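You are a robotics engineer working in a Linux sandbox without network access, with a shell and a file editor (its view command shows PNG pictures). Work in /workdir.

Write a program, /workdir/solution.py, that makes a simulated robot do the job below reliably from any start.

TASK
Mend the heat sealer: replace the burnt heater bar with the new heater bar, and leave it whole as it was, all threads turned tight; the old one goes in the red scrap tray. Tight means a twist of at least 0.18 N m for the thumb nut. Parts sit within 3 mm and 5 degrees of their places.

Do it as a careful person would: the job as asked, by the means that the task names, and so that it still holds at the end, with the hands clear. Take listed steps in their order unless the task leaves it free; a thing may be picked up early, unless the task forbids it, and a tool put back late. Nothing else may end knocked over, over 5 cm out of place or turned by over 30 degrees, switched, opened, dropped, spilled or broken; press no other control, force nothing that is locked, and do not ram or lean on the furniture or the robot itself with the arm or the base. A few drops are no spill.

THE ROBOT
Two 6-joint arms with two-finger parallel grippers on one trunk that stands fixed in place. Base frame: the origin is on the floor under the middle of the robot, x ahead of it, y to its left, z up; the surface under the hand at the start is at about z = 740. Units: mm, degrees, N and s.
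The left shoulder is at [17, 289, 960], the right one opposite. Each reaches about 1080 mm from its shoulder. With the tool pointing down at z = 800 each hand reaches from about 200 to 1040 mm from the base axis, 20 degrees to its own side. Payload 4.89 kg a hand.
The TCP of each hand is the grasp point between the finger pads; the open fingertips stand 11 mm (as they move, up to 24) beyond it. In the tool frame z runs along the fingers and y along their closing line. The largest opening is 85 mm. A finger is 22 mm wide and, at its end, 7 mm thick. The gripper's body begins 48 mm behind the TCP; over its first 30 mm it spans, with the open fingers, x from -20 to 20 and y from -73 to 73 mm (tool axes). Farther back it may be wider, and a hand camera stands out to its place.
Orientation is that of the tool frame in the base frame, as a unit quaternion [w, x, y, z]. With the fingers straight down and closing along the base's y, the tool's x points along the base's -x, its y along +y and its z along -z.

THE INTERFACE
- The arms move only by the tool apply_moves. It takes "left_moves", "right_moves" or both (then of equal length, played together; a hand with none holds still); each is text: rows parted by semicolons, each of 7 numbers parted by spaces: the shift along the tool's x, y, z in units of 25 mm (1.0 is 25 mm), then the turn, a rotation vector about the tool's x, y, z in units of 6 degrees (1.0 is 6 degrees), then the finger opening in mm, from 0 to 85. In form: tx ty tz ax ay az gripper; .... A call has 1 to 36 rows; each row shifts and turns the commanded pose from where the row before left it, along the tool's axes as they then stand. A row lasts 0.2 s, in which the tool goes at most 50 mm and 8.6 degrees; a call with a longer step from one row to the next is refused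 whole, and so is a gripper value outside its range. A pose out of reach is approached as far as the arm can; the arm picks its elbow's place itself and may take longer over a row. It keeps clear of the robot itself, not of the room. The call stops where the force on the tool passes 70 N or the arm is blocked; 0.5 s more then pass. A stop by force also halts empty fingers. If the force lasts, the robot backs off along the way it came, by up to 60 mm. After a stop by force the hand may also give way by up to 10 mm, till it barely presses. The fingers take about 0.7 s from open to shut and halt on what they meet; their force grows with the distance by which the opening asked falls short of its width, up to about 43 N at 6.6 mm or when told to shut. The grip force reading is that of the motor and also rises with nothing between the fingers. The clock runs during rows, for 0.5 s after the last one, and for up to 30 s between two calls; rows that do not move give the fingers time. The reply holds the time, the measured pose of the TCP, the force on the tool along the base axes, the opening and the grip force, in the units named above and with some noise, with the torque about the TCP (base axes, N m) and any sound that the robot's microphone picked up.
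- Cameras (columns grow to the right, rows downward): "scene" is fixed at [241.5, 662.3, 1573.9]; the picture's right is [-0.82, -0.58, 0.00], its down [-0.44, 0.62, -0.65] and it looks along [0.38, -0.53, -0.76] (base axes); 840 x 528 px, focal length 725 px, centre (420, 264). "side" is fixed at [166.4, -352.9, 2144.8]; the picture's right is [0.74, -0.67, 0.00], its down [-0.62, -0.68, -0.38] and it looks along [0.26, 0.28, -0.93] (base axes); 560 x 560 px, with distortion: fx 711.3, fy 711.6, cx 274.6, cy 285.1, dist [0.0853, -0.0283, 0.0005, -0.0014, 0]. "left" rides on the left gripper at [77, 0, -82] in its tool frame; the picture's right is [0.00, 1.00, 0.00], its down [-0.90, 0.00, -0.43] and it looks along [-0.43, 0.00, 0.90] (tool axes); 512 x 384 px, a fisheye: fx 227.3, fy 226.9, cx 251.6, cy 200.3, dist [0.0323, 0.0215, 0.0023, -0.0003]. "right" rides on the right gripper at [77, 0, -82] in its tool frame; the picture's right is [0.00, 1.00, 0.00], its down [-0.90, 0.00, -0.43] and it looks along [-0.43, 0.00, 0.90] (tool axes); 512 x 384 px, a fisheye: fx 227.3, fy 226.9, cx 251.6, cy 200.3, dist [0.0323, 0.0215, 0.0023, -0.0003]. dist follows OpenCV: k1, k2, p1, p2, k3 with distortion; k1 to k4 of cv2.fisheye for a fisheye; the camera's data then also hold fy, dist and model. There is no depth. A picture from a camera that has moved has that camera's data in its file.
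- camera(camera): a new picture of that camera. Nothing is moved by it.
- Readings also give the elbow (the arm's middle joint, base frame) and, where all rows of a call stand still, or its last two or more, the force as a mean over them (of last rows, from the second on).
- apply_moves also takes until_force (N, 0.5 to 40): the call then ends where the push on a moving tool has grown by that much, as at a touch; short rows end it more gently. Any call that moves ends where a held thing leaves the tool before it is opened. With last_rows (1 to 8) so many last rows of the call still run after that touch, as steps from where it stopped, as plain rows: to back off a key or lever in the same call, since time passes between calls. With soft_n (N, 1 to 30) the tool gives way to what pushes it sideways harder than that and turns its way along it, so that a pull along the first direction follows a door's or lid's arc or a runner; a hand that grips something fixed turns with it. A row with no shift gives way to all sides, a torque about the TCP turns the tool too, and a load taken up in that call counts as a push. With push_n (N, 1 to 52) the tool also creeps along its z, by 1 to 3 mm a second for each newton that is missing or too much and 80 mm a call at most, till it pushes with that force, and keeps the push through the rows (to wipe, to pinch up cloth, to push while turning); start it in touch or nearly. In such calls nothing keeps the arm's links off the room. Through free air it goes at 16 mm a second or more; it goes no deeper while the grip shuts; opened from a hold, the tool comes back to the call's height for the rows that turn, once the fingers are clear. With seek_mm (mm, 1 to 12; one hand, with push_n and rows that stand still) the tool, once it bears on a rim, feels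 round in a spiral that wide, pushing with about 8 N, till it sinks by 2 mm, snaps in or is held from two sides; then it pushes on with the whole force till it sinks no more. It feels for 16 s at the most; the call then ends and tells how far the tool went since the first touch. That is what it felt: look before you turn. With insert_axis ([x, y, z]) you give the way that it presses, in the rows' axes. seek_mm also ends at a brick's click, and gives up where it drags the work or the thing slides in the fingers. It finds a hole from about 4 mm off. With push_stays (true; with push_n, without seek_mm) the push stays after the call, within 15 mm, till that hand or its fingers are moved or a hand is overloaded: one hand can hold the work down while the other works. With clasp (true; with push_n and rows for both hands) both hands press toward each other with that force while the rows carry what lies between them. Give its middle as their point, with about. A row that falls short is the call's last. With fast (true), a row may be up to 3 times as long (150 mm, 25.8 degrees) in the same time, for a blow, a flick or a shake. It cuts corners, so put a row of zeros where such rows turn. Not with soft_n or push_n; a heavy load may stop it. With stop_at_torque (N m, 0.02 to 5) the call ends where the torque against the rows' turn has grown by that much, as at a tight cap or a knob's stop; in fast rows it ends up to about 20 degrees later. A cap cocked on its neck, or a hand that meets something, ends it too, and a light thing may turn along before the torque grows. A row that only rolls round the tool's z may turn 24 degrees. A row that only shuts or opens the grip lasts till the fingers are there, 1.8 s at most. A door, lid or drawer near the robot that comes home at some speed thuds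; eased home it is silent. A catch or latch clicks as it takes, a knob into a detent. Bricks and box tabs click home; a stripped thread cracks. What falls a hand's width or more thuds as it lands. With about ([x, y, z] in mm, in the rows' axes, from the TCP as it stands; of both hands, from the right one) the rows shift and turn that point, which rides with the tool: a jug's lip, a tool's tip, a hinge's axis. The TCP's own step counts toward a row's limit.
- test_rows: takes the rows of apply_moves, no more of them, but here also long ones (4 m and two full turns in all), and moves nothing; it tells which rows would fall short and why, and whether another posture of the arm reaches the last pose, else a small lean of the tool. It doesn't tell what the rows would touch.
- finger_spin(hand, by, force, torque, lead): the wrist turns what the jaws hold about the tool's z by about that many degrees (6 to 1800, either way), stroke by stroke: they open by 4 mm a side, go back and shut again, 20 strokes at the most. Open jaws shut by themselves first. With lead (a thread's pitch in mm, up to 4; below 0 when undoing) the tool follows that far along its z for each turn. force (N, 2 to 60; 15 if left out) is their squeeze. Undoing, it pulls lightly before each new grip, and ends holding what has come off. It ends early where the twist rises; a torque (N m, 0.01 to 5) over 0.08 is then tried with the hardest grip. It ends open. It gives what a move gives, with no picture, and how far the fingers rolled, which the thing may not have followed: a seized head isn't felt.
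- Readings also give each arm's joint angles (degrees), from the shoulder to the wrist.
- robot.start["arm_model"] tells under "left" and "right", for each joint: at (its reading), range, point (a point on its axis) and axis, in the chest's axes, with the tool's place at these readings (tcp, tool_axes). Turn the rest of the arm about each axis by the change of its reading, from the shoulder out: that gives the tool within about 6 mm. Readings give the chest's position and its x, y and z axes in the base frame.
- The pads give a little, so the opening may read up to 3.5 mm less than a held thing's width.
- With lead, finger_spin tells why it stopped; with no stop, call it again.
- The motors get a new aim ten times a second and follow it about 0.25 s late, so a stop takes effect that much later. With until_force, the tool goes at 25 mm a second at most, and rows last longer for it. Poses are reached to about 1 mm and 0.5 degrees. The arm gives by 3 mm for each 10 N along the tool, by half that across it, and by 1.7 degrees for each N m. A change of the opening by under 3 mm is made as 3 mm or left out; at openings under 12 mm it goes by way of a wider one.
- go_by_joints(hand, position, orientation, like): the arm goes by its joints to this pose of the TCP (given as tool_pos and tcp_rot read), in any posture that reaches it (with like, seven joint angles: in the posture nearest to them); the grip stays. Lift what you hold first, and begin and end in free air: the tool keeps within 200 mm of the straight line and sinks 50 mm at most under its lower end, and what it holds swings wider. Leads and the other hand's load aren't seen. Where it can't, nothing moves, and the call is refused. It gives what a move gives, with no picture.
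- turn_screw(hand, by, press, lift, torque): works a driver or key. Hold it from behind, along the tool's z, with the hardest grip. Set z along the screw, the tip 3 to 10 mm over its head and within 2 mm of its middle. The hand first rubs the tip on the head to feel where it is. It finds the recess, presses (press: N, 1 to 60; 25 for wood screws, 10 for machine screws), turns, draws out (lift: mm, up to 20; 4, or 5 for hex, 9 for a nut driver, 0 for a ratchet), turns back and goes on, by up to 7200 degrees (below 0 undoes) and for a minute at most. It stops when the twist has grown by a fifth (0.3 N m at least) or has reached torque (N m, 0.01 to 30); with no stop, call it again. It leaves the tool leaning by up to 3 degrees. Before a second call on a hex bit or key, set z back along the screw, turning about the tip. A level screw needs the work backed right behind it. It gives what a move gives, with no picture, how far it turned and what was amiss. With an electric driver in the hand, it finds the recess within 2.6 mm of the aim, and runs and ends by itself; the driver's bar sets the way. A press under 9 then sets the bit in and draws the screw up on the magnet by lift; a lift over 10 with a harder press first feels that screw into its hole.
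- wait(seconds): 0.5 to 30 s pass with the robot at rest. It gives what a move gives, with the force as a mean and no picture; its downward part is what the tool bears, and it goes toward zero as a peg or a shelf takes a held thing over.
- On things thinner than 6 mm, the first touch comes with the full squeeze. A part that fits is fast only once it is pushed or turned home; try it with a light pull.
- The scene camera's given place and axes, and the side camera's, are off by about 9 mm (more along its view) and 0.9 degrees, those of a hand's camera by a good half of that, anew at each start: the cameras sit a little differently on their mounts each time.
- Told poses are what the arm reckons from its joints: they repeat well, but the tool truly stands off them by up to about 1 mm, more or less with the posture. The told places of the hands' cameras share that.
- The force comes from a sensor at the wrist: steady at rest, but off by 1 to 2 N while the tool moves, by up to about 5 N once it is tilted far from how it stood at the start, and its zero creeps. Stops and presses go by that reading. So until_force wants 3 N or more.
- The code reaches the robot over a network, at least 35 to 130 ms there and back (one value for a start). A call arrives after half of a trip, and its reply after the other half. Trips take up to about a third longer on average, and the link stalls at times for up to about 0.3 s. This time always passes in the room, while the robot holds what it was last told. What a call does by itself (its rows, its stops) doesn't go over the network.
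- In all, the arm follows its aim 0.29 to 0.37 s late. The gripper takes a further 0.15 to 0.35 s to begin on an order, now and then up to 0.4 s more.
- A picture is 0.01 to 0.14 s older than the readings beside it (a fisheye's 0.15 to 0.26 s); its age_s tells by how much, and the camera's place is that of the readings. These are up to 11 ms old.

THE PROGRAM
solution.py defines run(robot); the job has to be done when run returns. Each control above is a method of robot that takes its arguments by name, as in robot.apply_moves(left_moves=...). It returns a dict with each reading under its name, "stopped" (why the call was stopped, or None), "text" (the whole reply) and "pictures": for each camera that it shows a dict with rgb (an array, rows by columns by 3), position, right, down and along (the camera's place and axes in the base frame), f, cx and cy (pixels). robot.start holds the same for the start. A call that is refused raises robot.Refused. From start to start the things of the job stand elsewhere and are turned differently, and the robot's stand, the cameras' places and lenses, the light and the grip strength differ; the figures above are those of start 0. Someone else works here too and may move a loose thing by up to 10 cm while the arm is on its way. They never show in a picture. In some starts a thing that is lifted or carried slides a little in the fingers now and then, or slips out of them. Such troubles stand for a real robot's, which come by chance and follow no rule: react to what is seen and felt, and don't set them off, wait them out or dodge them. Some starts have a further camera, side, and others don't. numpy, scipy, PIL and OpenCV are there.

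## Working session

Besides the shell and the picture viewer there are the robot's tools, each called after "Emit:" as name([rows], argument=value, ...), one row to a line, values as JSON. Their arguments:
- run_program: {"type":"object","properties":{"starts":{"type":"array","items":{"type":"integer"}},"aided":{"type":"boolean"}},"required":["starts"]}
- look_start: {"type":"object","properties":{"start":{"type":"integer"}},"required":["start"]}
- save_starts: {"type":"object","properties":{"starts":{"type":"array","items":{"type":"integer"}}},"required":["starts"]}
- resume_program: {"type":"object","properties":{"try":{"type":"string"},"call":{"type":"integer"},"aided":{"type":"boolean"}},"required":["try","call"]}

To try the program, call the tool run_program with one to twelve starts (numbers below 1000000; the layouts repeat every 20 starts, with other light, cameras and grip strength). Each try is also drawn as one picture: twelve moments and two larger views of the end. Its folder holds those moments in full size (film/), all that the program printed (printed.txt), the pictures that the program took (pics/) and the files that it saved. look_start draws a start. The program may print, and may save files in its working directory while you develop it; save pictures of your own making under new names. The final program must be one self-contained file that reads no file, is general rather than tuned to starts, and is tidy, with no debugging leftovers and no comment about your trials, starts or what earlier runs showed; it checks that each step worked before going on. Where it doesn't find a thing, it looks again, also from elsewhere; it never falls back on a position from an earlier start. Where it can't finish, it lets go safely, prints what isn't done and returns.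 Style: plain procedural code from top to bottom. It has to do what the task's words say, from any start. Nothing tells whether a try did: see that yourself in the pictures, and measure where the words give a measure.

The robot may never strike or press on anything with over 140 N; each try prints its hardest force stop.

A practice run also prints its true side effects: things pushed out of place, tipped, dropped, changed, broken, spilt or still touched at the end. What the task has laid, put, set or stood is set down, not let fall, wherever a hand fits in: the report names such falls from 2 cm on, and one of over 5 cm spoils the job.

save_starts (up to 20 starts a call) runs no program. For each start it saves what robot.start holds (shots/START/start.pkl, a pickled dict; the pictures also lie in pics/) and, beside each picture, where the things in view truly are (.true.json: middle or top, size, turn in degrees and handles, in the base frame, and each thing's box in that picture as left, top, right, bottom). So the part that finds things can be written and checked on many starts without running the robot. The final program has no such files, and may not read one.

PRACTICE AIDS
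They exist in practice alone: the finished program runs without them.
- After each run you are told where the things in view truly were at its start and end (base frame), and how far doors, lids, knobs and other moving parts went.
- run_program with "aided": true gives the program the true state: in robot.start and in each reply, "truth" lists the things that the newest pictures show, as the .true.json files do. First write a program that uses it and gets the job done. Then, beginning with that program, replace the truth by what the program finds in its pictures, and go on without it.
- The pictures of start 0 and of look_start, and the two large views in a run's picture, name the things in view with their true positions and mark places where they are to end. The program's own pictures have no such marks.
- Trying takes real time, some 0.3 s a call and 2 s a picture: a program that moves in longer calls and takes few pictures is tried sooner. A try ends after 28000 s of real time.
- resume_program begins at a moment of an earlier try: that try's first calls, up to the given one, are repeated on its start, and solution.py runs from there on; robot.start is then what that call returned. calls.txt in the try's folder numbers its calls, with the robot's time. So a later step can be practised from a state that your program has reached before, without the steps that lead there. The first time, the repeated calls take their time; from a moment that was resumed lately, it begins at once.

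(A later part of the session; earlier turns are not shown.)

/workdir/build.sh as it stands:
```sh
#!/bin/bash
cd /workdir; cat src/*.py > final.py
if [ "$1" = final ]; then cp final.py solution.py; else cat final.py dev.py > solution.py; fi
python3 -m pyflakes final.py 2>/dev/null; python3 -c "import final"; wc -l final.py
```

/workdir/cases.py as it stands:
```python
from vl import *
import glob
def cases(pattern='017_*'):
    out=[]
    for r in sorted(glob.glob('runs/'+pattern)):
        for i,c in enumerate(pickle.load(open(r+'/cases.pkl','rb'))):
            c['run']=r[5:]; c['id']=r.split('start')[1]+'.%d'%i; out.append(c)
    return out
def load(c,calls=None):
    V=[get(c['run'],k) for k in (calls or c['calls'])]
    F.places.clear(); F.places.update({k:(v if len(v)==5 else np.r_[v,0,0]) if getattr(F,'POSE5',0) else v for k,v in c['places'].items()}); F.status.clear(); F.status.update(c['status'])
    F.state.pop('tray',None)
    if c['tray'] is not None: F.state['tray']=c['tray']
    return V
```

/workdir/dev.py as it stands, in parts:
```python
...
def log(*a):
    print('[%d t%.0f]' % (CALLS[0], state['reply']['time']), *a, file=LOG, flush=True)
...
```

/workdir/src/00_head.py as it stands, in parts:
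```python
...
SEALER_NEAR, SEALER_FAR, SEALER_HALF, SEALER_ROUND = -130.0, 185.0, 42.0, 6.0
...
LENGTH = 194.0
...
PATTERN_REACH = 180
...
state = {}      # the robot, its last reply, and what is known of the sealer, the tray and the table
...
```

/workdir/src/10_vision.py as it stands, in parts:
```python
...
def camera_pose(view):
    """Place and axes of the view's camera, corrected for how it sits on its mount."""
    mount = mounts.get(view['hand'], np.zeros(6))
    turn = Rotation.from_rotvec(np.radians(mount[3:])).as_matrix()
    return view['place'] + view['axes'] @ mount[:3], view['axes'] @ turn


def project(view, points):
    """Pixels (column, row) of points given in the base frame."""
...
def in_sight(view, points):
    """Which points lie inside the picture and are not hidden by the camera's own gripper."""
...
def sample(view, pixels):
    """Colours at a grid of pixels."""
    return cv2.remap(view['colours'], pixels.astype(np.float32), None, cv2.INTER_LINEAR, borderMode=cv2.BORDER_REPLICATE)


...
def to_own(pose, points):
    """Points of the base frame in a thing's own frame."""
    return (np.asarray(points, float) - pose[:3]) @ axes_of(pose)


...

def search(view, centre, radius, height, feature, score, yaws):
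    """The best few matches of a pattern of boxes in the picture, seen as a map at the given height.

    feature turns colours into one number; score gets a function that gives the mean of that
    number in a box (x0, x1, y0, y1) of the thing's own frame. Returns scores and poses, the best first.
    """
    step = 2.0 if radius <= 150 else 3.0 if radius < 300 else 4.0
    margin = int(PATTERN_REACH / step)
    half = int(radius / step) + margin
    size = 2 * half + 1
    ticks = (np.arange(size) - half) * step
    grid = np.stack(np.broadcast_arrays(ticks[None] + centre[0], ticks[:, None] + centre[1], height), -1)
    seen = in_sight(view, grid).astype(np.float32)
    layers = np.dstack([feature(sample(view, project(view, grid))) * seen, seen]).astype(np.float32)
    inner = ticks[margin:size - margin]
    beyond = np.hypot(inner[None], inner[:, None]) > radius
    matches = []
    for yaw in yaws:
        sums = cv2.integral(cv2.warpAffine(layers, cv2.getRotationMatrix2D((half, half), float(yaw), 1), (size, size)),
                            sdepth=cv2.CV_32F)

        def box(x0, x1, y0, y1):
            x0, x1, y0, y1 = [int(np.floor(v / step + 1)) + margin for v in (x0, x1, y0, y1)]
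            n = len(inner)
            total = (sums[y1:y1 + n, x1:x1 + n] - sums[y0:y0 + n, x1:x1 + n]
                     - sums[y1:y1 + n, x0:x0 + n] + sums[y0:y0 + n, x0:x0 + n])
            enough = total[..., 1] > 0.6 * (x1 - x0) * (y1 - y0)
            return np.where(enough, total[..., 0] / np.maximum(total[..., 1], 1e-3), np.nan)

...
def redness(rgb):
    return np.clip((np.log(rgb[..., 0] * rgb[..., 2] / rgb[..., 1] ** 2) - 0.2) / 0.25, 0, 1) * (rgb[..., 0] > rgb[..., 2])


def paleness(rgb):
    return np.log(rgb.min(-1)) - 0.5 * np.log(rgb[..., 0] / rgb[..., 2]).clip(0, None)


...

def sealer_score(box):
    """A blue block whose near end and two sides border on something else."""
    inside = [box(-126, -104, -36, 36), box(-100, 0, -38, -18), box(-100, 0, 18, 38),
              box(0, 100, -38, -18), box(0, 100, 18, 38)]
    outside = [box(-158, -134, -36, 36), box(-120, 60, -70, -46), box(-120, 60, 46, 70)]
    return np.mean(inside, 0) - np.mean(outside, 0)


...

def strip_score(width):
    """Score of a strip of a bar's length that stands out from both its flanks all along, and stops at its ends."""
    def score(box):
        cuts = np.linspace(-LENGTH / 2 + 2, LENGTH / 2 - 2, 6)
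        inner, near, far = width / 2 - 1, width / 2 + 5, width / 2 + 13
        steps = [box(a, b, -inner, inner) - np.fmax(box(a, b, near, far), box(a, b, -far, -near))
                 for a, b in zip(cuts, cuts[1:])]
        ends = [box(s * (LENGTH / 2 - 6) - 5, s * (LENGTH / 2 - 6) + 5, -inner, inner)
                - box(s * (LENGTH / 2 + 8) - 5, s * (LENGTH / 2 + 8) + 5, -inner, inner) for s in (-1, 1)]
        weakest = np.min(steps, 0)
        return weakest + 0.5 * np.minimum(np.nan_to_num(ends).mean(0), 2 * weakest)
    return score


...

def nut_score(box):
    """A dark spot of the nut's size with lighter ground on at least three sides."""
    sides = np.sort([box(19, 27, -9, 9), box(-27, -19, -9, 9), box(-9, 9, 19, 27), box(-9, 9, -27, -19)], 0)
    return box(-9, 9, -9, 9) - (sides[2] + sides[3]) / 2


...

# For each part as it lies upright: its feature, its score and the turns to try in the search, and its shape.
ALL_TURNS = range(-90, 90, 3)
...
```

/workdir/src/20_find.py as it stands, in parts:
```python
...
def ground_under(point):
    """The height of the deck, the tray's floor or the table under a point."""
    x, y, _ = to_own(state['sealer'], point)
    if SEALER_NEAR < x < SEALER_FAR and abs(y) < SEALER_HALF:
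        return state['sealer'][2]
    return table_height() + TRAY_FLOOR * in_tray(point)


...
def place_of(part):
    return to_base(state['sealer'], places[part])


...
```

View /workdir/tmp/a.png

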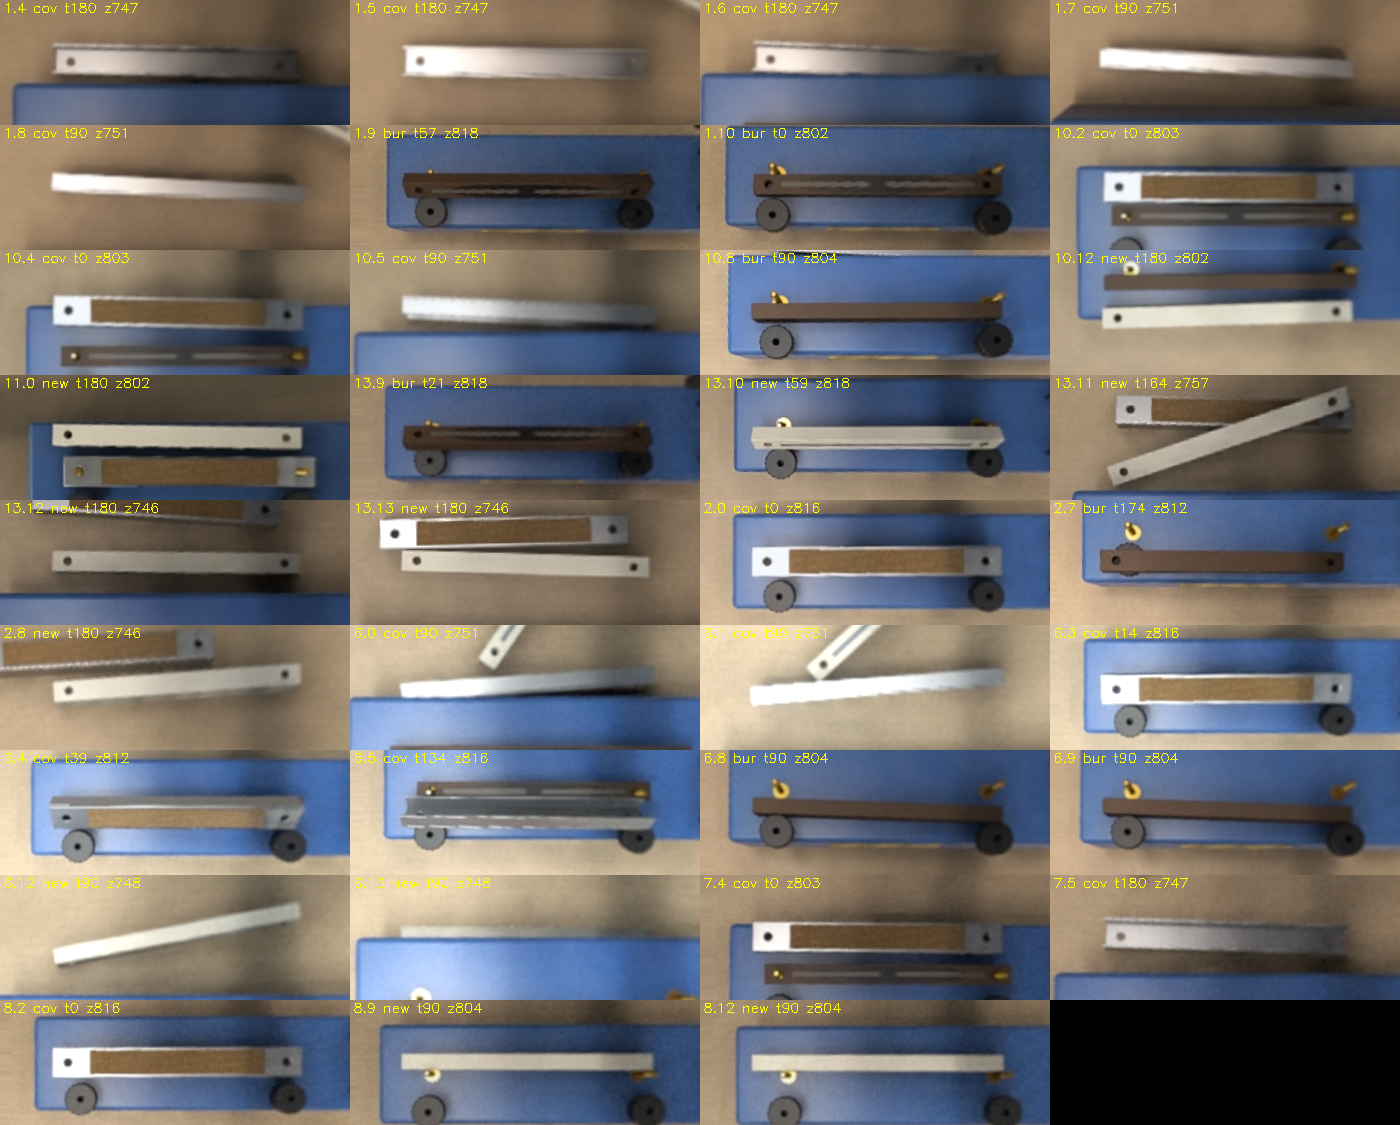

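```bash
cd /workdir; cp -r src src_v2; python3 - <<'E'
s=open('src/10_vision.py').read()
a=s.index("def search("); b=s.index("    inner = ticks[margin")
s=s[:a]+'''def over_deck(points, margin=0.0):
    """Which points of the sealer's frame lie over or under its deck."""
    x, y = points[..., 0], points[..., 1]
    return (x > SEALER_NEAR - margin) & (x < SEALER_FAR + margin) & (np.abs(y) < SEALER_HALF + margin)


def behind_sealer(view, points):
    """Which points below the deck are hidden by it."""
    eye, own = to_own(state['sealer'], camera_pose(view)[0]), to_own(state['sealer'], points)
    return (own[..., 2] < -10) & over_deck(own - (eye - own) * own[..., 2:] / (eye[2] - own[..., 2:]))


def search(views, centre, radius, height, feature, score, yaws):
    """The best few matches of a pattern of boxes in the views, laid over each other as a map at the given height.

    feature turns colours into one number; score gets a function that gives the mean of that
    number in a box (x0, x1, y0, y1) of the thing's own frame. Returns scores and poses, the best first.
    """
    step = 2.0 if radius <= 150 else 3.0 if radius < 300 else 4.0
    margin = int(PATTERN_REACH / step)
    half = int(radius / step) + margin
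    size = 2 * half + 1
    ticks = (np.arange(size) - half) * step
    grid = np.stack(np.broadcast_arrays(ticks[None] + centre[0], ticks[:, None] + centre[1], height), -1)
    layers = np.zeros((size, size, 2), np.float32)
    for view in views:
        seen = in_sight(view, grid) & ~behind_sealer(view, grid)
        layers += np.dstack([feature(sample(view, project(view, grid))) * seen, seen])
'''+s[b:]
a=s.index("def paleness("); b=s.index("def sealer_score")
s=s[:a]+'''def greyness(rgb):
    return np.clip(1.2 - np.abs(np.log(rgb[..., 0] / rgb[..., 2]) - 0.03) / 0.3, 0, 1) * np.clip(rgb.max(-1) / 40 - 1, 0, 1)


def grey_or_tape(rgb):
    return greyness(rgb) + np.clip((np.log(rgb[..., 0] / rgb[..., 2]) - 0.55) / 0.25, 0, 1) * (1 - redness(rgb))


def darkness(rgb):
    return -np.log(rgb.max(-1)) - redness(rgb) - np.clip(2 * np.log(rgb[..., 2] / rgb[..., 0]) - 0.4, 0, 0.6)


'''+s[b:]
a=s.index("def strip_score("); b=s.index("def nut_score")
s=s[:a]+'''def strip_score(box):
    """A strip of a bar's length that stands out from its flanks all along, and stops at both ends."""
    cuts = np.linspace(-LENGTH / 2 + 3, LENGTH / 2 - 3, 5)
    cores = [box(a, b, -6, 6) for a, b in zip(cuts, cuts[1:])]
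    flanks = [(box(a, b, 13, 20), box(a, b, -20, -13)) for a, b in zip(cuts, cuts[1:])]
    steps = [core - (np.fmax(*sides) + np.fmin(*sides)) / 2 for core, sides in zip(cores, flanks)]
    ends = [box(x - 8, x + 8, -6, 6) - box(1.22 * x - 6, 1.22 * x + 6, -6, 6) for x in (-87, 87)]
    return 0.5 * np.min(steps, 0) + 0.5 * np.mean(steps, 0) + 0.5 * np.minimum(*ends) + 0.25 * np.add(*ends)


'''+s[b:]
a=s.index("# For each part as it lies upright")
s=s[:a]+'''# For each part: its feature, its score and the turns to try in the search, and its shape when upright.
ALL_TURNS = range(-90, 90, 3)
LOOKS = {'near nut': (darkness, nut_score, [0], nut_shape),
         'far nut': (darkness, nut_score, [0], nut_shape),
         'cover': (grey_or_tape, strip_score, ALL_TURNS, cover_shape),
         'burnt bar': (darkness, strip_score, ALL_TURNS, burnt_bar_shape),
         'new bar': (greyness, strip_score, ALL_TURNS, new_bar_shape)}


'''
open('src/10_vision.py','w').write(s)
E
./build.sh; cat > t20.py <<'E'
from cases import *
import sys,time
seen=set()
for c in cases():
    t=c['truth']
    if not t: continue
    key=(c['run'],c['part'],t['tilt']//10,tuple(np.round(np.array(t['centre'])/15)))
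    if key in seen or (sys.argv[1]=='nut')!=(c['part'] in F.NUTS): continue
    seen.add(key); V=load(c,c['calls'][:3]); part=c['part']; ft,sc,yaws,_=F.LOOKS[part]; ce=np.array(t['centre'])
    centre=F.place_of(part); M=[]
    for g in (740,796):
        for h in (10,22):
            M+=[(s,p) for s,p in F.search(V,centre,150,g+h,ft,sc,yaws) if abs(F.ground_under(p[:3])-g)<20]
    M.sort(key=lambda m:-m[0])
    near=lambda p:np.linalg.norm(p[:2]-ce[:2])<20
    good=[m for m in M if near(m[1])]
    allp=[np.array(o['centre']) for v in V for o in v['truth'] if 'centre' in o and o['name'][:3] in (('thu',) if part in F.NUTS else ('jaw','new','bur')) and np.linalg.norm(np.array(o['centre'])-ce)>3]
    def other(p): return any(np.linalg.norm(p[:2]-o[:2])<(15 if part in F.NUTS else 45) for o in allp)
    bad=[m for m in M if np.linalg.norm(m[1][:2]-ce[:2])>(20 if part in F.NUTS else 50) and not other(m[1])]
    print(c['id'],part[:3],'t%d'%t['tilt'],F.to_own(F.state['sealer'],ce).round(),'%.2f %s'%(good[0][0],(good[0][1][:3]-ce).round()) if good else 'NONE','| bad %.2f %s'%(bad[0][0],F.to_own(F.state['sealer'],bad[0][1][:3]).round()) if bad and bad[0][0]>.35 else '')
E
time python3 t20.py strip
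```

```text
1232 final.py
1.0 cov t0 [ -6. -74. -49.] 1.35 [ 0. -0.  3.] | bad 0.70 [ -36. -140.  -46.]
1.1 cov t0 [  -6. -106.  -49.] 1.61 [0. 1. 3.] 
1.2 cov t0 [-13. -62. -49.] 1.35 [0. 0. 3.] | bad 0.64 [ -26. -135.  -46.]
1.4 cov t180 [-15. -66. -49.] 1.21 [-4. -2.  3.] | bad 0.67 [   5. -124.  -46.]
1.5 cov t180 [ -15. -106.  -49.] 1.45 [-4. -1.  3.] | bad 0.56 [  34. -130.  -46.]
1.6 cov t180 [ -5. -59. -49.] 1.10 [-2. -1.  3.] | bad 0.69 [  14. -120.  -46.]
1.7 cov t90 [ -4. -77. -45.] 1.76 [-2. -2. 11.] | bad 0.69 [ -38. -145.  -46.]
1.8 cov t90 [  -4. -106.  -45.] 1.78 [-2. -2. 11.] 
1.9 bur t57 [-8. 12. 22.] 2.00 [ 2. -1.  0.] | bad 1.02 [  0. 199. -46.]
1.10 bur t0 [-5. 12.  6.] 1.95 [-0.  0.  4.] | bad 0.98 [ -3. 198. -46.]
1.11 new t0 [  5. -72. -50.] 1.10 [ 1. -1.  4.] | bad 0.41 [-22. -28.  22.]
1.12 new t0 [   4. -106.  -50.] 0.69 [0. 1. 4.] | bad 0.44 [-88. -63. -46.]
10.0 cov t0 [-20. -72. -49.] 0.72 [0. 8. 3.] | bad 0.59 [  55. -153.  -34.]
10.1 cov t0 [ -19. -106.  -49.] 0.72 [ 3. -9.  3.] | bad 0.46 [ 40. -92. -46.]
10.2 cov t0 [ -6. -22.   7.] 0.86 [ 1. -6.  3.] 
10.4 cov t0 [ -6. -34.   7.] 0.95 [3. 6. 3.] 
10.5 cov t90 [ -6. -63. -45.] 1.27 [ 2. -1. 11.] | bad 0.74 [  32. -142.  -34.]
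10.6 bur t0 [ -0.  79. -50.] 1.38 [1. 2. 4.] | bad 1.68 [ 2. 25. 10.]
10.7 bur t0 [ -0. 106. -50.] 1.45 [ 0. -3.  4.] | bad 1.68 [ 1. 25. 10.]
10.8 bur t90 [-7.  9.  8.] 2.26 [0. 2. 2.] | bad 0.99 [ -2. 197. -46.]
10.12 new t180 [-9. 35.  6.] 1.40 [1. 0. 4.] | bad 0.44 [111.   8.  10.]
11.0 new t180 [ -9. -27.   6.] 1.19 [-1. -1.  4.] | bad 0.37 [ 69. -33.  10.]
13.0 cov t0 [ 17. -90. -49.] 0.87 [ 3. -1.  3.] | bad 0.67 [  48. -158.  -46.]
13.1 cov t0 [  17. -106.  -49.] 0.95 [2. 1. 3.] | bad 0.79 [  43. -176.  -46.]
13.2 cov t0 [   2. -104.  -49.] 0.87 [2. 4. 3.] | bad 0.41 [ 98.  42. -34.]
13.3 cov t0 [-10. -61. -49.] 0.85 [-0.  5.  3.] | bad 0.75 [  25. -136.  -46.]
13.4 cov t0 [  -9. -105.  -49.] 0.91 [ 1. -0.  3.] | bad 0.74 [  30. -177.  -46.]
13.5 cov t0 [  -9. -117.  -49.] 0.87 [ 2. -0.  3.] | bad 0.74 [  28. -192.  -34.]
13.7 bur t0 [ -0.  84. -50.] 1.38 [ 1. -1.  4.] | bad 1.63 [ 1. 23. 10.]
13.8 bur t0 [ -0. 106. -50.] 1.41 [ 2. -1.  4.] | bad 1.58 [ 1. 23. 10.]
13.9 bur t21 [-7. 11. 22.] 2.17 [ 2. -2.  0.] | bad 1.01 [ -6. 197. -46.]
13.10 new t59 [-8. 10. 22.] 1.44 [ 0. -3.  0.] | bad 0.38 [95.  8. 10.]
13.11 new t164 [-18. -90. -39.] 1.15 [ 3. -2.  5.] 
13.12 new t180 [  7. -70. -50.] 1.23 [-1. -1.  4.] | bad 0.42 [-19. -27.  10.]
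13.13 new t180 [   8. -104.  -50.] 1.14 [-1. -1.  4.] 
2.0 cov t0 [-8.  1. 20.] 1.19 [ 1. -1.  2.] | bad 0.48 [-44. -66. -46.]
2.2 cov t0 [-10. -56. -49.] 0.86 [-2. -2. 15.] | bad 0.48 [  40. -115.  -46.]
2.3 cov t0 [ -10. -104.  -49.] 0.92 [-0. -1.  3.] | bad 0.45 [-46.   1.  10.]
2.5 cov t0 [   3. -105.  -49.] 0.93 [-1. -2.  3.] | bad 0.45 [-46.   1.  10.]
2.6 bur t0 [  5. 108. -50.] 1.42 [-1. -3.  4.] | bad 0.99 [-4. 14. 10.]
2.7 bur t174 [-8. 28. 16.] 2.00 [-2. -3. -6.] | bad 0.98 [ -1. 196. -46.]
2.8 new t180 [   3. -157.  -50.] 1.04 [-1.  8. 16.] | bad 0.37 [-5. 41. 10.]
6.0 cov t90 [ -1. -56. -45.] 1.01 [ 1. -3. 11.] | bad 0.47 [115. -54. -34.]
6.1 cov t90 [  -1. -106.  -45.] 0.99 [-0. -3. 11.] | bad 0.56 [  74. -112.  -46.]
6.2 cov t0 [-13. -95. -49.] 0.57 [0. 8. 3.] | bad 0.59 [ -33. -142.  -46.]
6.3 cov t14 [-8.  1. 20.] 0.92 [ 1. -1.  2.] | bad 0.46 [-39. -44. -34.]
6.4 cov t39 [-7.  4. 16.] 1.41 [ 1. -6.  6.] | bad 0.46 [-36. -44. -34.]
6.5 cov t134 [-8. 16. 20.] 1.08 [ 5. -1.  2.] | bad 0.42 [ 38. -88. -34.]
6.6 bur t0 [ -3.  71. -50.] 1.26 [1. 0. 4.] | bad 0.96 [  1. 195. -34.]
6.7 bur t0 [ -1. 104. -50.] 1.37 [-0. -3.  4.] | bad 1.45 [ 1. 31. 10.]
6.8 bur t90 [-7. 20.  8.] 1.96 [3. 1. 2.] | bad 1.05 [ 90. 120. -46.]
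6.9 bur t90 [-8. 19.  8.] 1.98 [2. 2. 2.] | bad 0.97 [ -4. 198. -46.]
6.12 new t90 [  7. -95. -48.] 1.10 [ 0. -5.  2.] | bad 0.41 [ 12. 119. -46.]
6.13 new t90 [ -9. -48. -48.] 1.04 [ 0. -1.  2.] | bad 0.45 [ 96. -46. -46.]
7.0 cov t0 [ 10. -70. -49.] 1.10 [-2.  0. 15.] | bad 0.70 [ -73. -147.  -34.]
7.1 cov t0 [  10. -106.  -49.] 1.16 [0. 1. 3.] | bad 0.56 [ -24. -177.  -46.]
7.2 cov t0 [-18. -65. -49.] 0.99 [0. 6. 3.] | bad 0.81 [  -8. -115.  -46.]
7.3 cov t0 [ -17. -104.  -49.] 1.17 [ 1. -1.  3.] | bad 0.84 [   1. -156.  -46.]
7.4 cov t0 [ -9. -30.   7.] 1.13 [2. 2. 3.] | bad 0.36 [ -98. -116.  -34.]
7.5 cov t180 [ -9. -79. -49.] 1.24 [-0. -1.  3.] | bad 0.79 [ -25. -146.  -46.]
8.0 cov t0 [-10. -79. -49.] 1.13 [1. 0. 3.] | bad 0.73 [ -34. -128.  -46.]
8.1 cov t0 [ -11. -105.  -49.] 1.27 [ 1. -0.  3.] | bad 0.57 [  12. -151.  -46.]
8.2 cov t0 [-9.  0. 20.] 1.28 [ 3. -1.  2.] 
8.4 cov t0 [ 11. -94. -49.] 1.29 [ 2. -1.  3.] | bad 0.62 [  38. -142.  -46.]
8.5 bur t0 [ -1.  83. -50.] 1.38 [0. 1. 4.] | bad 1.64 [ 1. 24. 10.]
8.6 bur t0 [  1. 105. -50.] 1.44 [-1.  0.  4.] | bad 1.59 [ 1. 25. 10.]
8.7 bur t0 [ -2.  74. -50.] 1.35 [2. 1. 4.] | bad 0.95 [  3. 196. -46.]
8.9 new t90 [-9. -9.  8.] 1.48 [ 1. -2.  2.] | bad 0.42 [110.   2.  22.]
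8.12 new t90 [-14. -10.   8.] 1.49 [ 2. -1.  2.] | bad 0.40 [110.   2.  22.]
real	1m26.610s
user	1m33.112s
sys	0m3.963s
```

```bash
cd /workdir; python3 - <<'E'
s=open('src/10_vision.py').read()
a=s.index("def greyness("); b=s.index("def darkness")
s=s[:a]+'''def ramp(values, low, high):
    return np.clip((values - low) / (high - low), 0, 1)


def warmth(rgb):
    """How much warmer than the wood of the table the colours are."""
    ratio = np.log(rgb[..., 0] / rgb[..., 2])
    return ratio - np.median(np.r_[0.45, ratio[(ratio > 0.2) & (ratio < 0.7)]])


def greyness(rgb):
    return np.interp(warmth(rgb), [-0.78, -0.6, -0.24, -0.07], [0, 1, 1, 0]) * ramp(rgb.max(-1), 40, 80)


def grey_or_tape(rgb):
    return greyness(rgb) + ramp(warmth(rgb), 0.1, 0.25) * (1 - redness(rgb))


'''+s[b:]
a=s.index("def strip_score("); b=s.index("def nut_score")
s=s[:a]+'''def strip_score(box):
    """A strip of a bar's length that stands out from its flanks all along, and stops at both ends."""
    cuts = np.linspace(-LENGTH / 2 + 3, LENGTH / 2 - 3, 6)
    cores = [box(a, b, -6, 6) for a, b in zip(cuts, cuts[1:])]
    flanks = [(box(a, b, 12, 20), box(a, b, -20, -12)) for a, b in zip(cuts, cuts[1:])]
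    steps = [core - (np.fmax(*sides) + np.fmin(*sides)) / 2 for core, sides in zip(cores, flanks)]
    ends = [box(x - 8, x + 8, -6, 6) - box(1.22 * x - 6, 1.22 * x + 6, -6, 6) for x in (-87, 87)]
    weakest = np.min(steps, 0)
    return 0.5 * weakest + np.minimum(0.5 * np.mean(steps, 0) + 0.5 * np.minimum(*ends) + 0.25 * np.add(*ends), 4 * weakest)


'''+s[b:]
open('src/10_vision.py','w').write(s)
E
./build.sh; python3 t20.py strip > tmp/o.txt; python3 - <<'E'
import re,numpy as np
for l in open('/workdir/tmp/o.txt'):
    m=re.search(r'\] ([\d.]+) \[([^\]]*)\]',l); b=re.search(r'bad ([\d.]+)',l)
    if not m: print(l,end=''); continue
    s=float(m[1]); e=np.array(m[2].split(),float)
    if s<1.0 or abs(e[1])>4 or abs(e[0])>5 or (b and float(b[1])>.7): print(l,end='')
E
python3 t20.py nut
```

```text
1243 final.py
1.9 bur t57 [-8. 12. 22.] 1.93 [ 2. -3.  0.] | bad 1.01 [  0. 199. -46.]
1.10 bur t0 [-5. 12.  6.] 1.84 [4. 0. 4.] | bad 0.97 [ -3. 198. -46.]
10.6 bur t0 [ -0.  79. -50.] 1.36 [ 2. -0.  4.] | bad 0.98 [  0. 197. -46.]
10.7 bur t0 [ -0. 106. -50.] 1.44 [ 0. -1.  4.] | bad 0.98 [ -0. 197. -46.]
10.8 bur t90 [-7.  9.  8.] 2.18 [0. 2. 2.] | bad 0.98 [ -2. 197. -46.]
13.7 bur t0 [ -0.  84. -50.] 1.37 [ 1. -1.  4.] | bad 0.96 [  2. 195. -34.]
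13.8 bur t0 [ -0. 106. -50.] 1.40 [ 2. -1.  4.] | bad 1.02 [ -0. 197. -46.]
13.9 bur t21 [-7. 11. 22.] 2.10 [ 2. -2.  0.] | bad 1.00 [ -6. 197. -46.]
2.0 cov t0 [-8.  1. 20.] 1.20 [ 1. -5.  2.] 
2.6 bur t0 [  5. 108. -50.] 1.41 [ 1. -2.  4.] | bad 0.95 [  0. 196. -46.]
2.7 bur t174 [-8. 28. 16.] 1.96 [-2. -3. -6.] | bad 0.97 [ -1. 196. -46.]
2.8 new t180 [   3. -157.  -50.] 1.14 [-3.  9. 16.] | bad 0.37 [-10.  36.  10.]
6.4 cov t39 [-7.  4. 16.] 1.08 [ 3. -6.  6.] 
6.6 bur t0 [ -3.  71. -50.] 1.25 [1. 0. 4.] | bad 0.95 [  1. 195. -34.]
6.7 bur t0 [ -1. 104. -50.] 1.37 [-0. -3.  4.] | bad 0.97 [  2. 197. -46.]
6.8 bur t90 [-7. 20.  8.] 1.87 [3. 1. 2.] | bad 0.96 [  0. 198. -46.]
6.9 bur t90 [-8. 19.  8.] 1.89 [ 2. -0.  2.] | bad 0.97 [ -4. 198. -46.]
6.13 new t90 [ -9. -48. -48.] 1.37 [0. 1. 2.] | bad 0.95 [ 90. -43. -34.]
7.3 cov t0 [ -17. -104.  -49.] 1.68 [-1. -1.  3.] | bad 0.74 [ -79. -183.  -46.]
8.5 bur t0 [ -1.  83. -50.] 1.37 [0. 1. 4.] | bad 0.93 [  4. 194. -34.]
8.6 bur t0 [  1. 105. -50.] 1.43 [ 1. -2.  4.] | bad 0.99 [ -0. 197. -46.]
8.7 bur t0 [ -2.  74. -50.] 1.34 [2. 1. 4.] | bad 0.95 [  3. 196. -46.]
1.15 nea t180 [  3. -68. -48.] 0.60 [ 2. -4.  2.] | bad 0.39 [81. -4. 10.]
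1.16 nea t0 [  2. -58. -48.] 0.60 [-1.  6. 14.] | bad 0.38 [81. -6. 10.]
1.17 far t42 [-67. -67. -45.] 0.92 [-0. -1. -1.] | bad 0.58 [81. -2. 10.]
11.4 nea t180 [  9. -58. -48.] 1.02 [-0.  3.  2.] 
13.16 nea t90 [-21. -58. -43.] 0.83 [-1.  5.  9.] 
13.17 nea t90 [-23. -69. -43.] 0.75 [ 0. -2. -3.] 
13.18 nea t90 [ 20. -57. -43.] 0.86 [-1.  3.  9.] 
13.19 far t180 [ -2. -56. -48.] 0.62 [13. -3. 14.] | bad 0.63 [83. -2. 10.]
2.12 nea t180 [ -49. -174.  -34.] 0.92 [ 2. -5.  0.] | bad 0.62 [83. -3. 10.]
2.13 nea t180 [ -4. -96. -48.] 1.02 [ 2. -4.  2.] | bad 0.64 [82. -2. 10.]
6.15 nea t0 [  16. -112.  -48.] 0.91 [ 1. -4.  2.] | bad 0.50 [-89.   8.  10.]
6.16 nea t180 [  11. -136.  -48.] 1.03 [ 1. -3.  2.] | bad 0.49 [-88.   7.  10.]
6.17 far t180 [ -84. -193.  -48.] 0.83 [2. 2. 2.] | bad 0.54 [66. 18. 10.]
6.18 far t180 [ 16. -82. -36.] 0.78 [  3.  -3. -10.] | bad 0.59 [71. 18. 10.]
7.10 far t0 [ -4. -77. -48.] 0.54 [ 4. -3.  2.] | bad 0.48 [81. -4. 10.]
7.11 far t0 [  14. -107.  -40.] 0.90 [ 2. -0. -6.] | bad 0.50 [81. -4. 10.]
8.13 nea t180 [ -22. -262.  -48.] NONE 
8.14 nea t123 [ 10. -56. -41.] 1.30 [-0.  5. -5.] 
8.15 far t29 [  19. -136.  -45.] 1.31 [ 3. -3. -1.] 
8.16 far t43 [  16. -116.  -32.] 1.08 [-0.  2. -2.] 
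```

```bash
cd /workdir && cat build.sh && ls && wc -l src/* src_v2/* && cat src_v2/00_head.py src_v2/05_arms.py
```

```text
#!/bin/bash
cd /workdir; cat src/*.py > final.py
if [ "$1" = final ]; then cp final.py solution.py; else cat final.py dev.py > solution.py; fi
python3 -m pyflakes final.py 2>/dev/null; python3 -c "import final"; wc -l final.py
build.sh
cases.py
dev.py
dl.py
exp_drop.py
exp_drop2.py
final.py
last.sh
lib0.py
main0.py
mont.py
moved.py
moved0.py
pics
runs
shots
slides.py
solution.py
src
src_v1
src_v2
start0
t1.py
t10.py
t11.py
t12.py
t13.py
t14.py
t15.py
t16.py
t17.py
t18.py
t19.py
t2.py
t20.py
t3.py
t4.py
t5.py
t6.py
t7.py
t8.py
t9.py
tmp
vis.py
vl.py
    70 src/00_head.py
   140 src/05_arms.py
   376 src/10_vision.py
   258 src/20_find.py
   136 src/30_handle.py
   263 src/40_steps.py
    70 src_v2/00_head.py
   140 src_v2/05_arms.py
   364 src_v2/10_vision.py
   258 src_v2/20_find.py
   136 src_v2/30_handle.py
   263 src_v2/40_steps.py
  2474 total
"""Mend the heat sealer.

Two thumb nuts hold a cover and the heater bar on two studs. The nuts come off and wait on the sealer's
deck, the cover waits on the table, the burnt bar goes into the scrap tray, and the new bar, the cover and
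the nuts go back on. All places come from the cameras and from touch. A part that slips is looked for,
set upright and taken again. Units are mm, degrees, N and N m.
"""
import cv2
import numpy as np
from scipy.ndimage import gaussian_filter1d
from scipy.optimize import least_squares
from scipy.spatial.transform import Rotation

UP = np.array([0.0, 0.0, 1.0])

# The robot.
OTHER = {'left': 'right', 'right': 'left'}
SIDE = {'left': 1, 'right': -1}
REST_PLACE = np.array([330.0, 560.0, 1060.0])
FINGERTIP = 23.8            # how far the shut fingertips stand beyond the TCP
FINGER_HALF = 11.0
HOLD = 26.5                 # how far the TCP stands over the underside of a held part
SIDEWAYS_GIVE = 0.15        # mm for each newton

# The sealer, in its own frame: the origin is on its deck midway between the studs, x points to the hinge.
USUAL_TABLE = 740.0
DECK = 56.0                 # over the table
SEALER_NEAR, SEALER_FAR, SEALER_HALF, SEALER_ROUND = -130.0, 185.0, 42.0, 6.0
STUD_X, STUD_TIP, THREAD, PITCH = 85.0, 24.0, 4.8, 0.8
LANE = 29.0                 # how far beside its stud a nut waits
CARRY = 66.0                # height of the TCP at which a held part clears the studs and nuts
SEALER_BOXES = [((-130, -42, -56), (185, 42, 0)), ((140, -30, 0), (190, 30, 70)),
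                ((165, -25, 70), (260, 25, 170)), ((215, -25, 170), (330, 25, 300))]

# The parts.
NUTS = {'near nut': -STUD_X, 'far nut': STUD_X}
WIDTH = {'near nut': 25.6, 'far nut': 25.6, 'cover': 22.2, 'burnt bar': 16.0, 'new bar': 16.0}
HEIGHT = {'near nut': 17.0, 'far nut': 17.0, 'cover': 14.0, 'burnt bar': 12.0, 'new bar': 12.0}
LENGTH = 194.0
HEATER_SIZE, TAPE_SIZE = (151.0, 3.9), (136.4, 19.0)
BAR_HOLE, COVER_HOLE, NUT_BORE = 3.3, 3.6, 2.8               # radii
NUT_BODY = [(12.8, 0.0, -10.7), (6.0, -10.7, -17.0)]        # radius, top and bottom of its head and its boss
NUT_RESTS = (0, 42, 90, 180)                                # the tilts at which it can lie
TRAY_SIZE, TRAY_FLOOR = np.array([250.0, 110.0, 30.0]), 4.0

# Turning the nuts.
STROKE = 180.0
SEATED_TWIST, LEAST_TWIST, TIGHT_TWIST = 0.12, 0.23, 0.29

# Pictures.
PATTERN_REACH = 180
EDGE_STRENGTH = 2.5
GOOD_FIT = 0.55
LESS_BLUE, LESS_BROWN, ANY_CHANGE = (1, 0, -1), (-0.4, 0, 1), (0, 0, 0)
DARKER, LIGHTER = (-0.4, -0.2, -0.4), (0.4, 0.2, 0.4)

ATTEMPTS = 6

state = {}      # the robot, its last reply, and what is known of the sealer, the tray and the table
arms = {}       # for each hand: the pose and opening last asked for, and what it holds
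mounts = {}     # for each hand: how its camera sits off the stated place
places = {}     # for each part: the middle of its top where it was last known to be, in the sealer's frame
seats = {}      # for each part: the middle of its top when it is fitted, in the sealer's frame
status = {}     # for each part: 'fitted', 'loose', 'laid aside', 'fallen' or 'scrapped'


class Setback(Exception):
    """A step did not work."""


# ---------------------------------------------------------------- moving the arms

def reading(hand, name):
    return np.array(state['reply'][f'{hand}_{name}'], float)


def tool_pose(hand):
    """The measured place and axes of the tool."""
    w, x, y, z = reading(hand, 'tcp_rot')
    return reading(hand, 'tool_pos'), Rotation.from_quat([x, y, z, w]).as_matrix()


def pointing_down(yaw):
    """Tool axes with the fingers straight down; at yaw 0 they close along the base's y."""
    return turn_z(yaw) @ np.diag([-1.0, 1.0, -1.0])


def leaning(yaw, angle):
    """Tool axes that lean from straight down about the closing line, so that the camera's side rises."""
    return pointing_down(yaw) @ Rotation.from_euler('y', angle, degrees=True).as_matrix()


def yaw_of(axes):
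    return np.degrees(np.arctan2(-axes[0, 1], axes[1, 1]))


def rows_to(hand, place=None, axes=None, step=30.0):
    """Rows that take the hand straight to a pose, by at most step millimetres a row."""
    arm = arms[hand]
    place = arm['place'] if place is None else np.array(place, float)
    axes = arm['axes'] if axes is None else axes
    shift, turn = place - arm['place'], Rotation.from_matrix(arm['axes'].T @ axes).as_rotvec()
    count = int(max(1, np.ceil(np.linalg.norm(shift) / step), np.ceil(np.degrees(np.linalg.norm(turn)) / 8)))
    rows = []
    for i in range(count):
        now = arm['axes'] @ Rotation.from_rotvec(turn * i / count).as_matrix()
        rows.append([*(shift @ now / count / 25), *(np.degrees(turn) / count / 6), arm['opening']])
    if np.linalg.norm(shift) > 60:
        arm['readings'] = 0
    arm['place'], arm['axes'] = place, axes
    return rows


def rise_rows(hand, height, step=30.0):
    return rows_to(hand, arms[hand]['place'] + height * UP, step=step)


def roll_rows(hand, angle, step=23.0):
    """Rows that turn the downward tool about its own axis, anticlockwise as seen from above."""
    arm = arms[hand]
    count = int(np.ceil(abs(angle) / step))
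    arm['axes'] = arm['axes'] @ turn_z(-angle)
    return [[0, 0, 0, 0, 0, -angle / count / 6, arm['opening']] for _ in range(count)]


def still_rows(hand, count=2):
    return [[0, 0, 0, 0, 0, 0, arms[hand]['opening']]] * count


def grip_rows(hand, opening):
    arms[hand]['opening'] = opening
    return still_rows(hand, 1)


def play(hand, rows, touching=False, **options):
    """Run rows and tell whether they were stopped. Losing the held part or hitting something is a setback.

    Rows are steps from the arm's own aim, which can't be read. So the record of that aim is drawn toward
    the measured pose whenever the hand stands free.
    """
    arm = arms[hand]
    for first in range(0, len(rows), 36):
        text = '; '.join(' '.join(f'{value:.5f}' for value in row) for row in rows[first:first + 36])
        state['reply'] = state['robot'].apply_moves(**{f'{hand}_moves': text}, **options)
        stopped = state['reply']['stopped']
        if stopped:
            break
    place, axes = tool_pose(hand)
    if stopped or 'push_n' in options or np.linalg.norm(place - arm['place']) > 15:
        arm.update(place=place, axes=axes, readings=0)
    elif not touching:
        arm['readings'] += 1
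        weight = max(0.3, 1 / arm['readings'])
        arm['place'] = arm['place'] + weight * (place - arm['place'])
        arm['axes'] = arm['axes'] @ Rotation.from_rotvec(
            weight * Rotation.from_matrix(arm['axes'].T @ axes).as_rotvec()).as_matrix()
    if arm['holds'] and reading(hand, 'grip_width') < 8:
        lost, arm['holds'] = arm['holds'], None
        note(lost, 'fallen', np.r_[place[:2], ground_under(place) + HEIGHT[lost]])
        raise Setback(f'the {lost} slipped out of the fingers')
    if stopped and not options:
        raise Setback(f'the {hand} hand was stopped: {stopped}')
    return bool(stopped)


def go(hand, place, axes=None, step=30.0):
    """Go straight to a pose through free air and come to rest."""
    play(hand, rows_to(hand, place, axes, step) + still_rows(hand))
    if np.linalg.norm(tool_pose(hand)[0] - place) > 15:
        raise Setback(f'the {hand} hand does not reach its place')


def settle(hand, place, axes):
    """Go to a pose nearby as exactly as the arm can."""
    for height in (2, 1, 0):
        go(hand, place + height * UP, axes)


def lower(hand, height, force=5.0, step=2.0):
    """Sink to a height of the TCP, and tell whether a touch ended it first."""
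    arm = arms[hand]
    return play(hand, rise_rows(hand, height - arm['place'][2], step), touching=True, until_force=force)


def grip(hand, opening):
    play(hand, grip_rows(hand, opening) + still_rows(hand, 1), touching=True)


def travel(hand, place, yaw):
    """Go to a place at a height that clears the sealer, keeping away from its hinge and raised arm."""
    sealer, arm = state['sealer'], arms[hand]
    start, goal = to_own(sealer, arm['place']), to_own(sealer, place)
    height = max(start[2], goal[2], CARRY)
    step = 24.0 if arm['holds'] else 35.0
    rows = rise_rows(hand, height - start[2], step)
    if max(start[0], goal[0]) > 50 and abs(start[1] - goal[1]) > 45:
        rows += rows_to(hand, to_base(sealer, [min(start[0], 40), start[1], height]), step=step)
        rows += rows_to(hand, to_base(sealer, [min(goal[0], 40), goal[1], height]), pointing_down(yaw), step)
    rows += rows_to(hand, to_base(sealer, [goal[0], goal[1], height]), pointing_down(yaw), step)
    play(hand, rows + still_rows(hand, 1) + rows_to(hand, place, step=step) + still_rows(hand))


def rest(hand):
    """Take the hand up, back and out to its own side."""
    goal, place = REST_PLACE * [1, SIDE[hand], 1], arms[hand]['place']
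    height = max(place[2], goal[2] - 100)
    rows = rows_to(hand, [place[0], place[1], height]) + rows_to(hand, [goal[0] + 60, place[1], height])
    play(hand, rows + rows_to(hand, goal, pointing_down(0), 40.0) + still_rows(hand))
```

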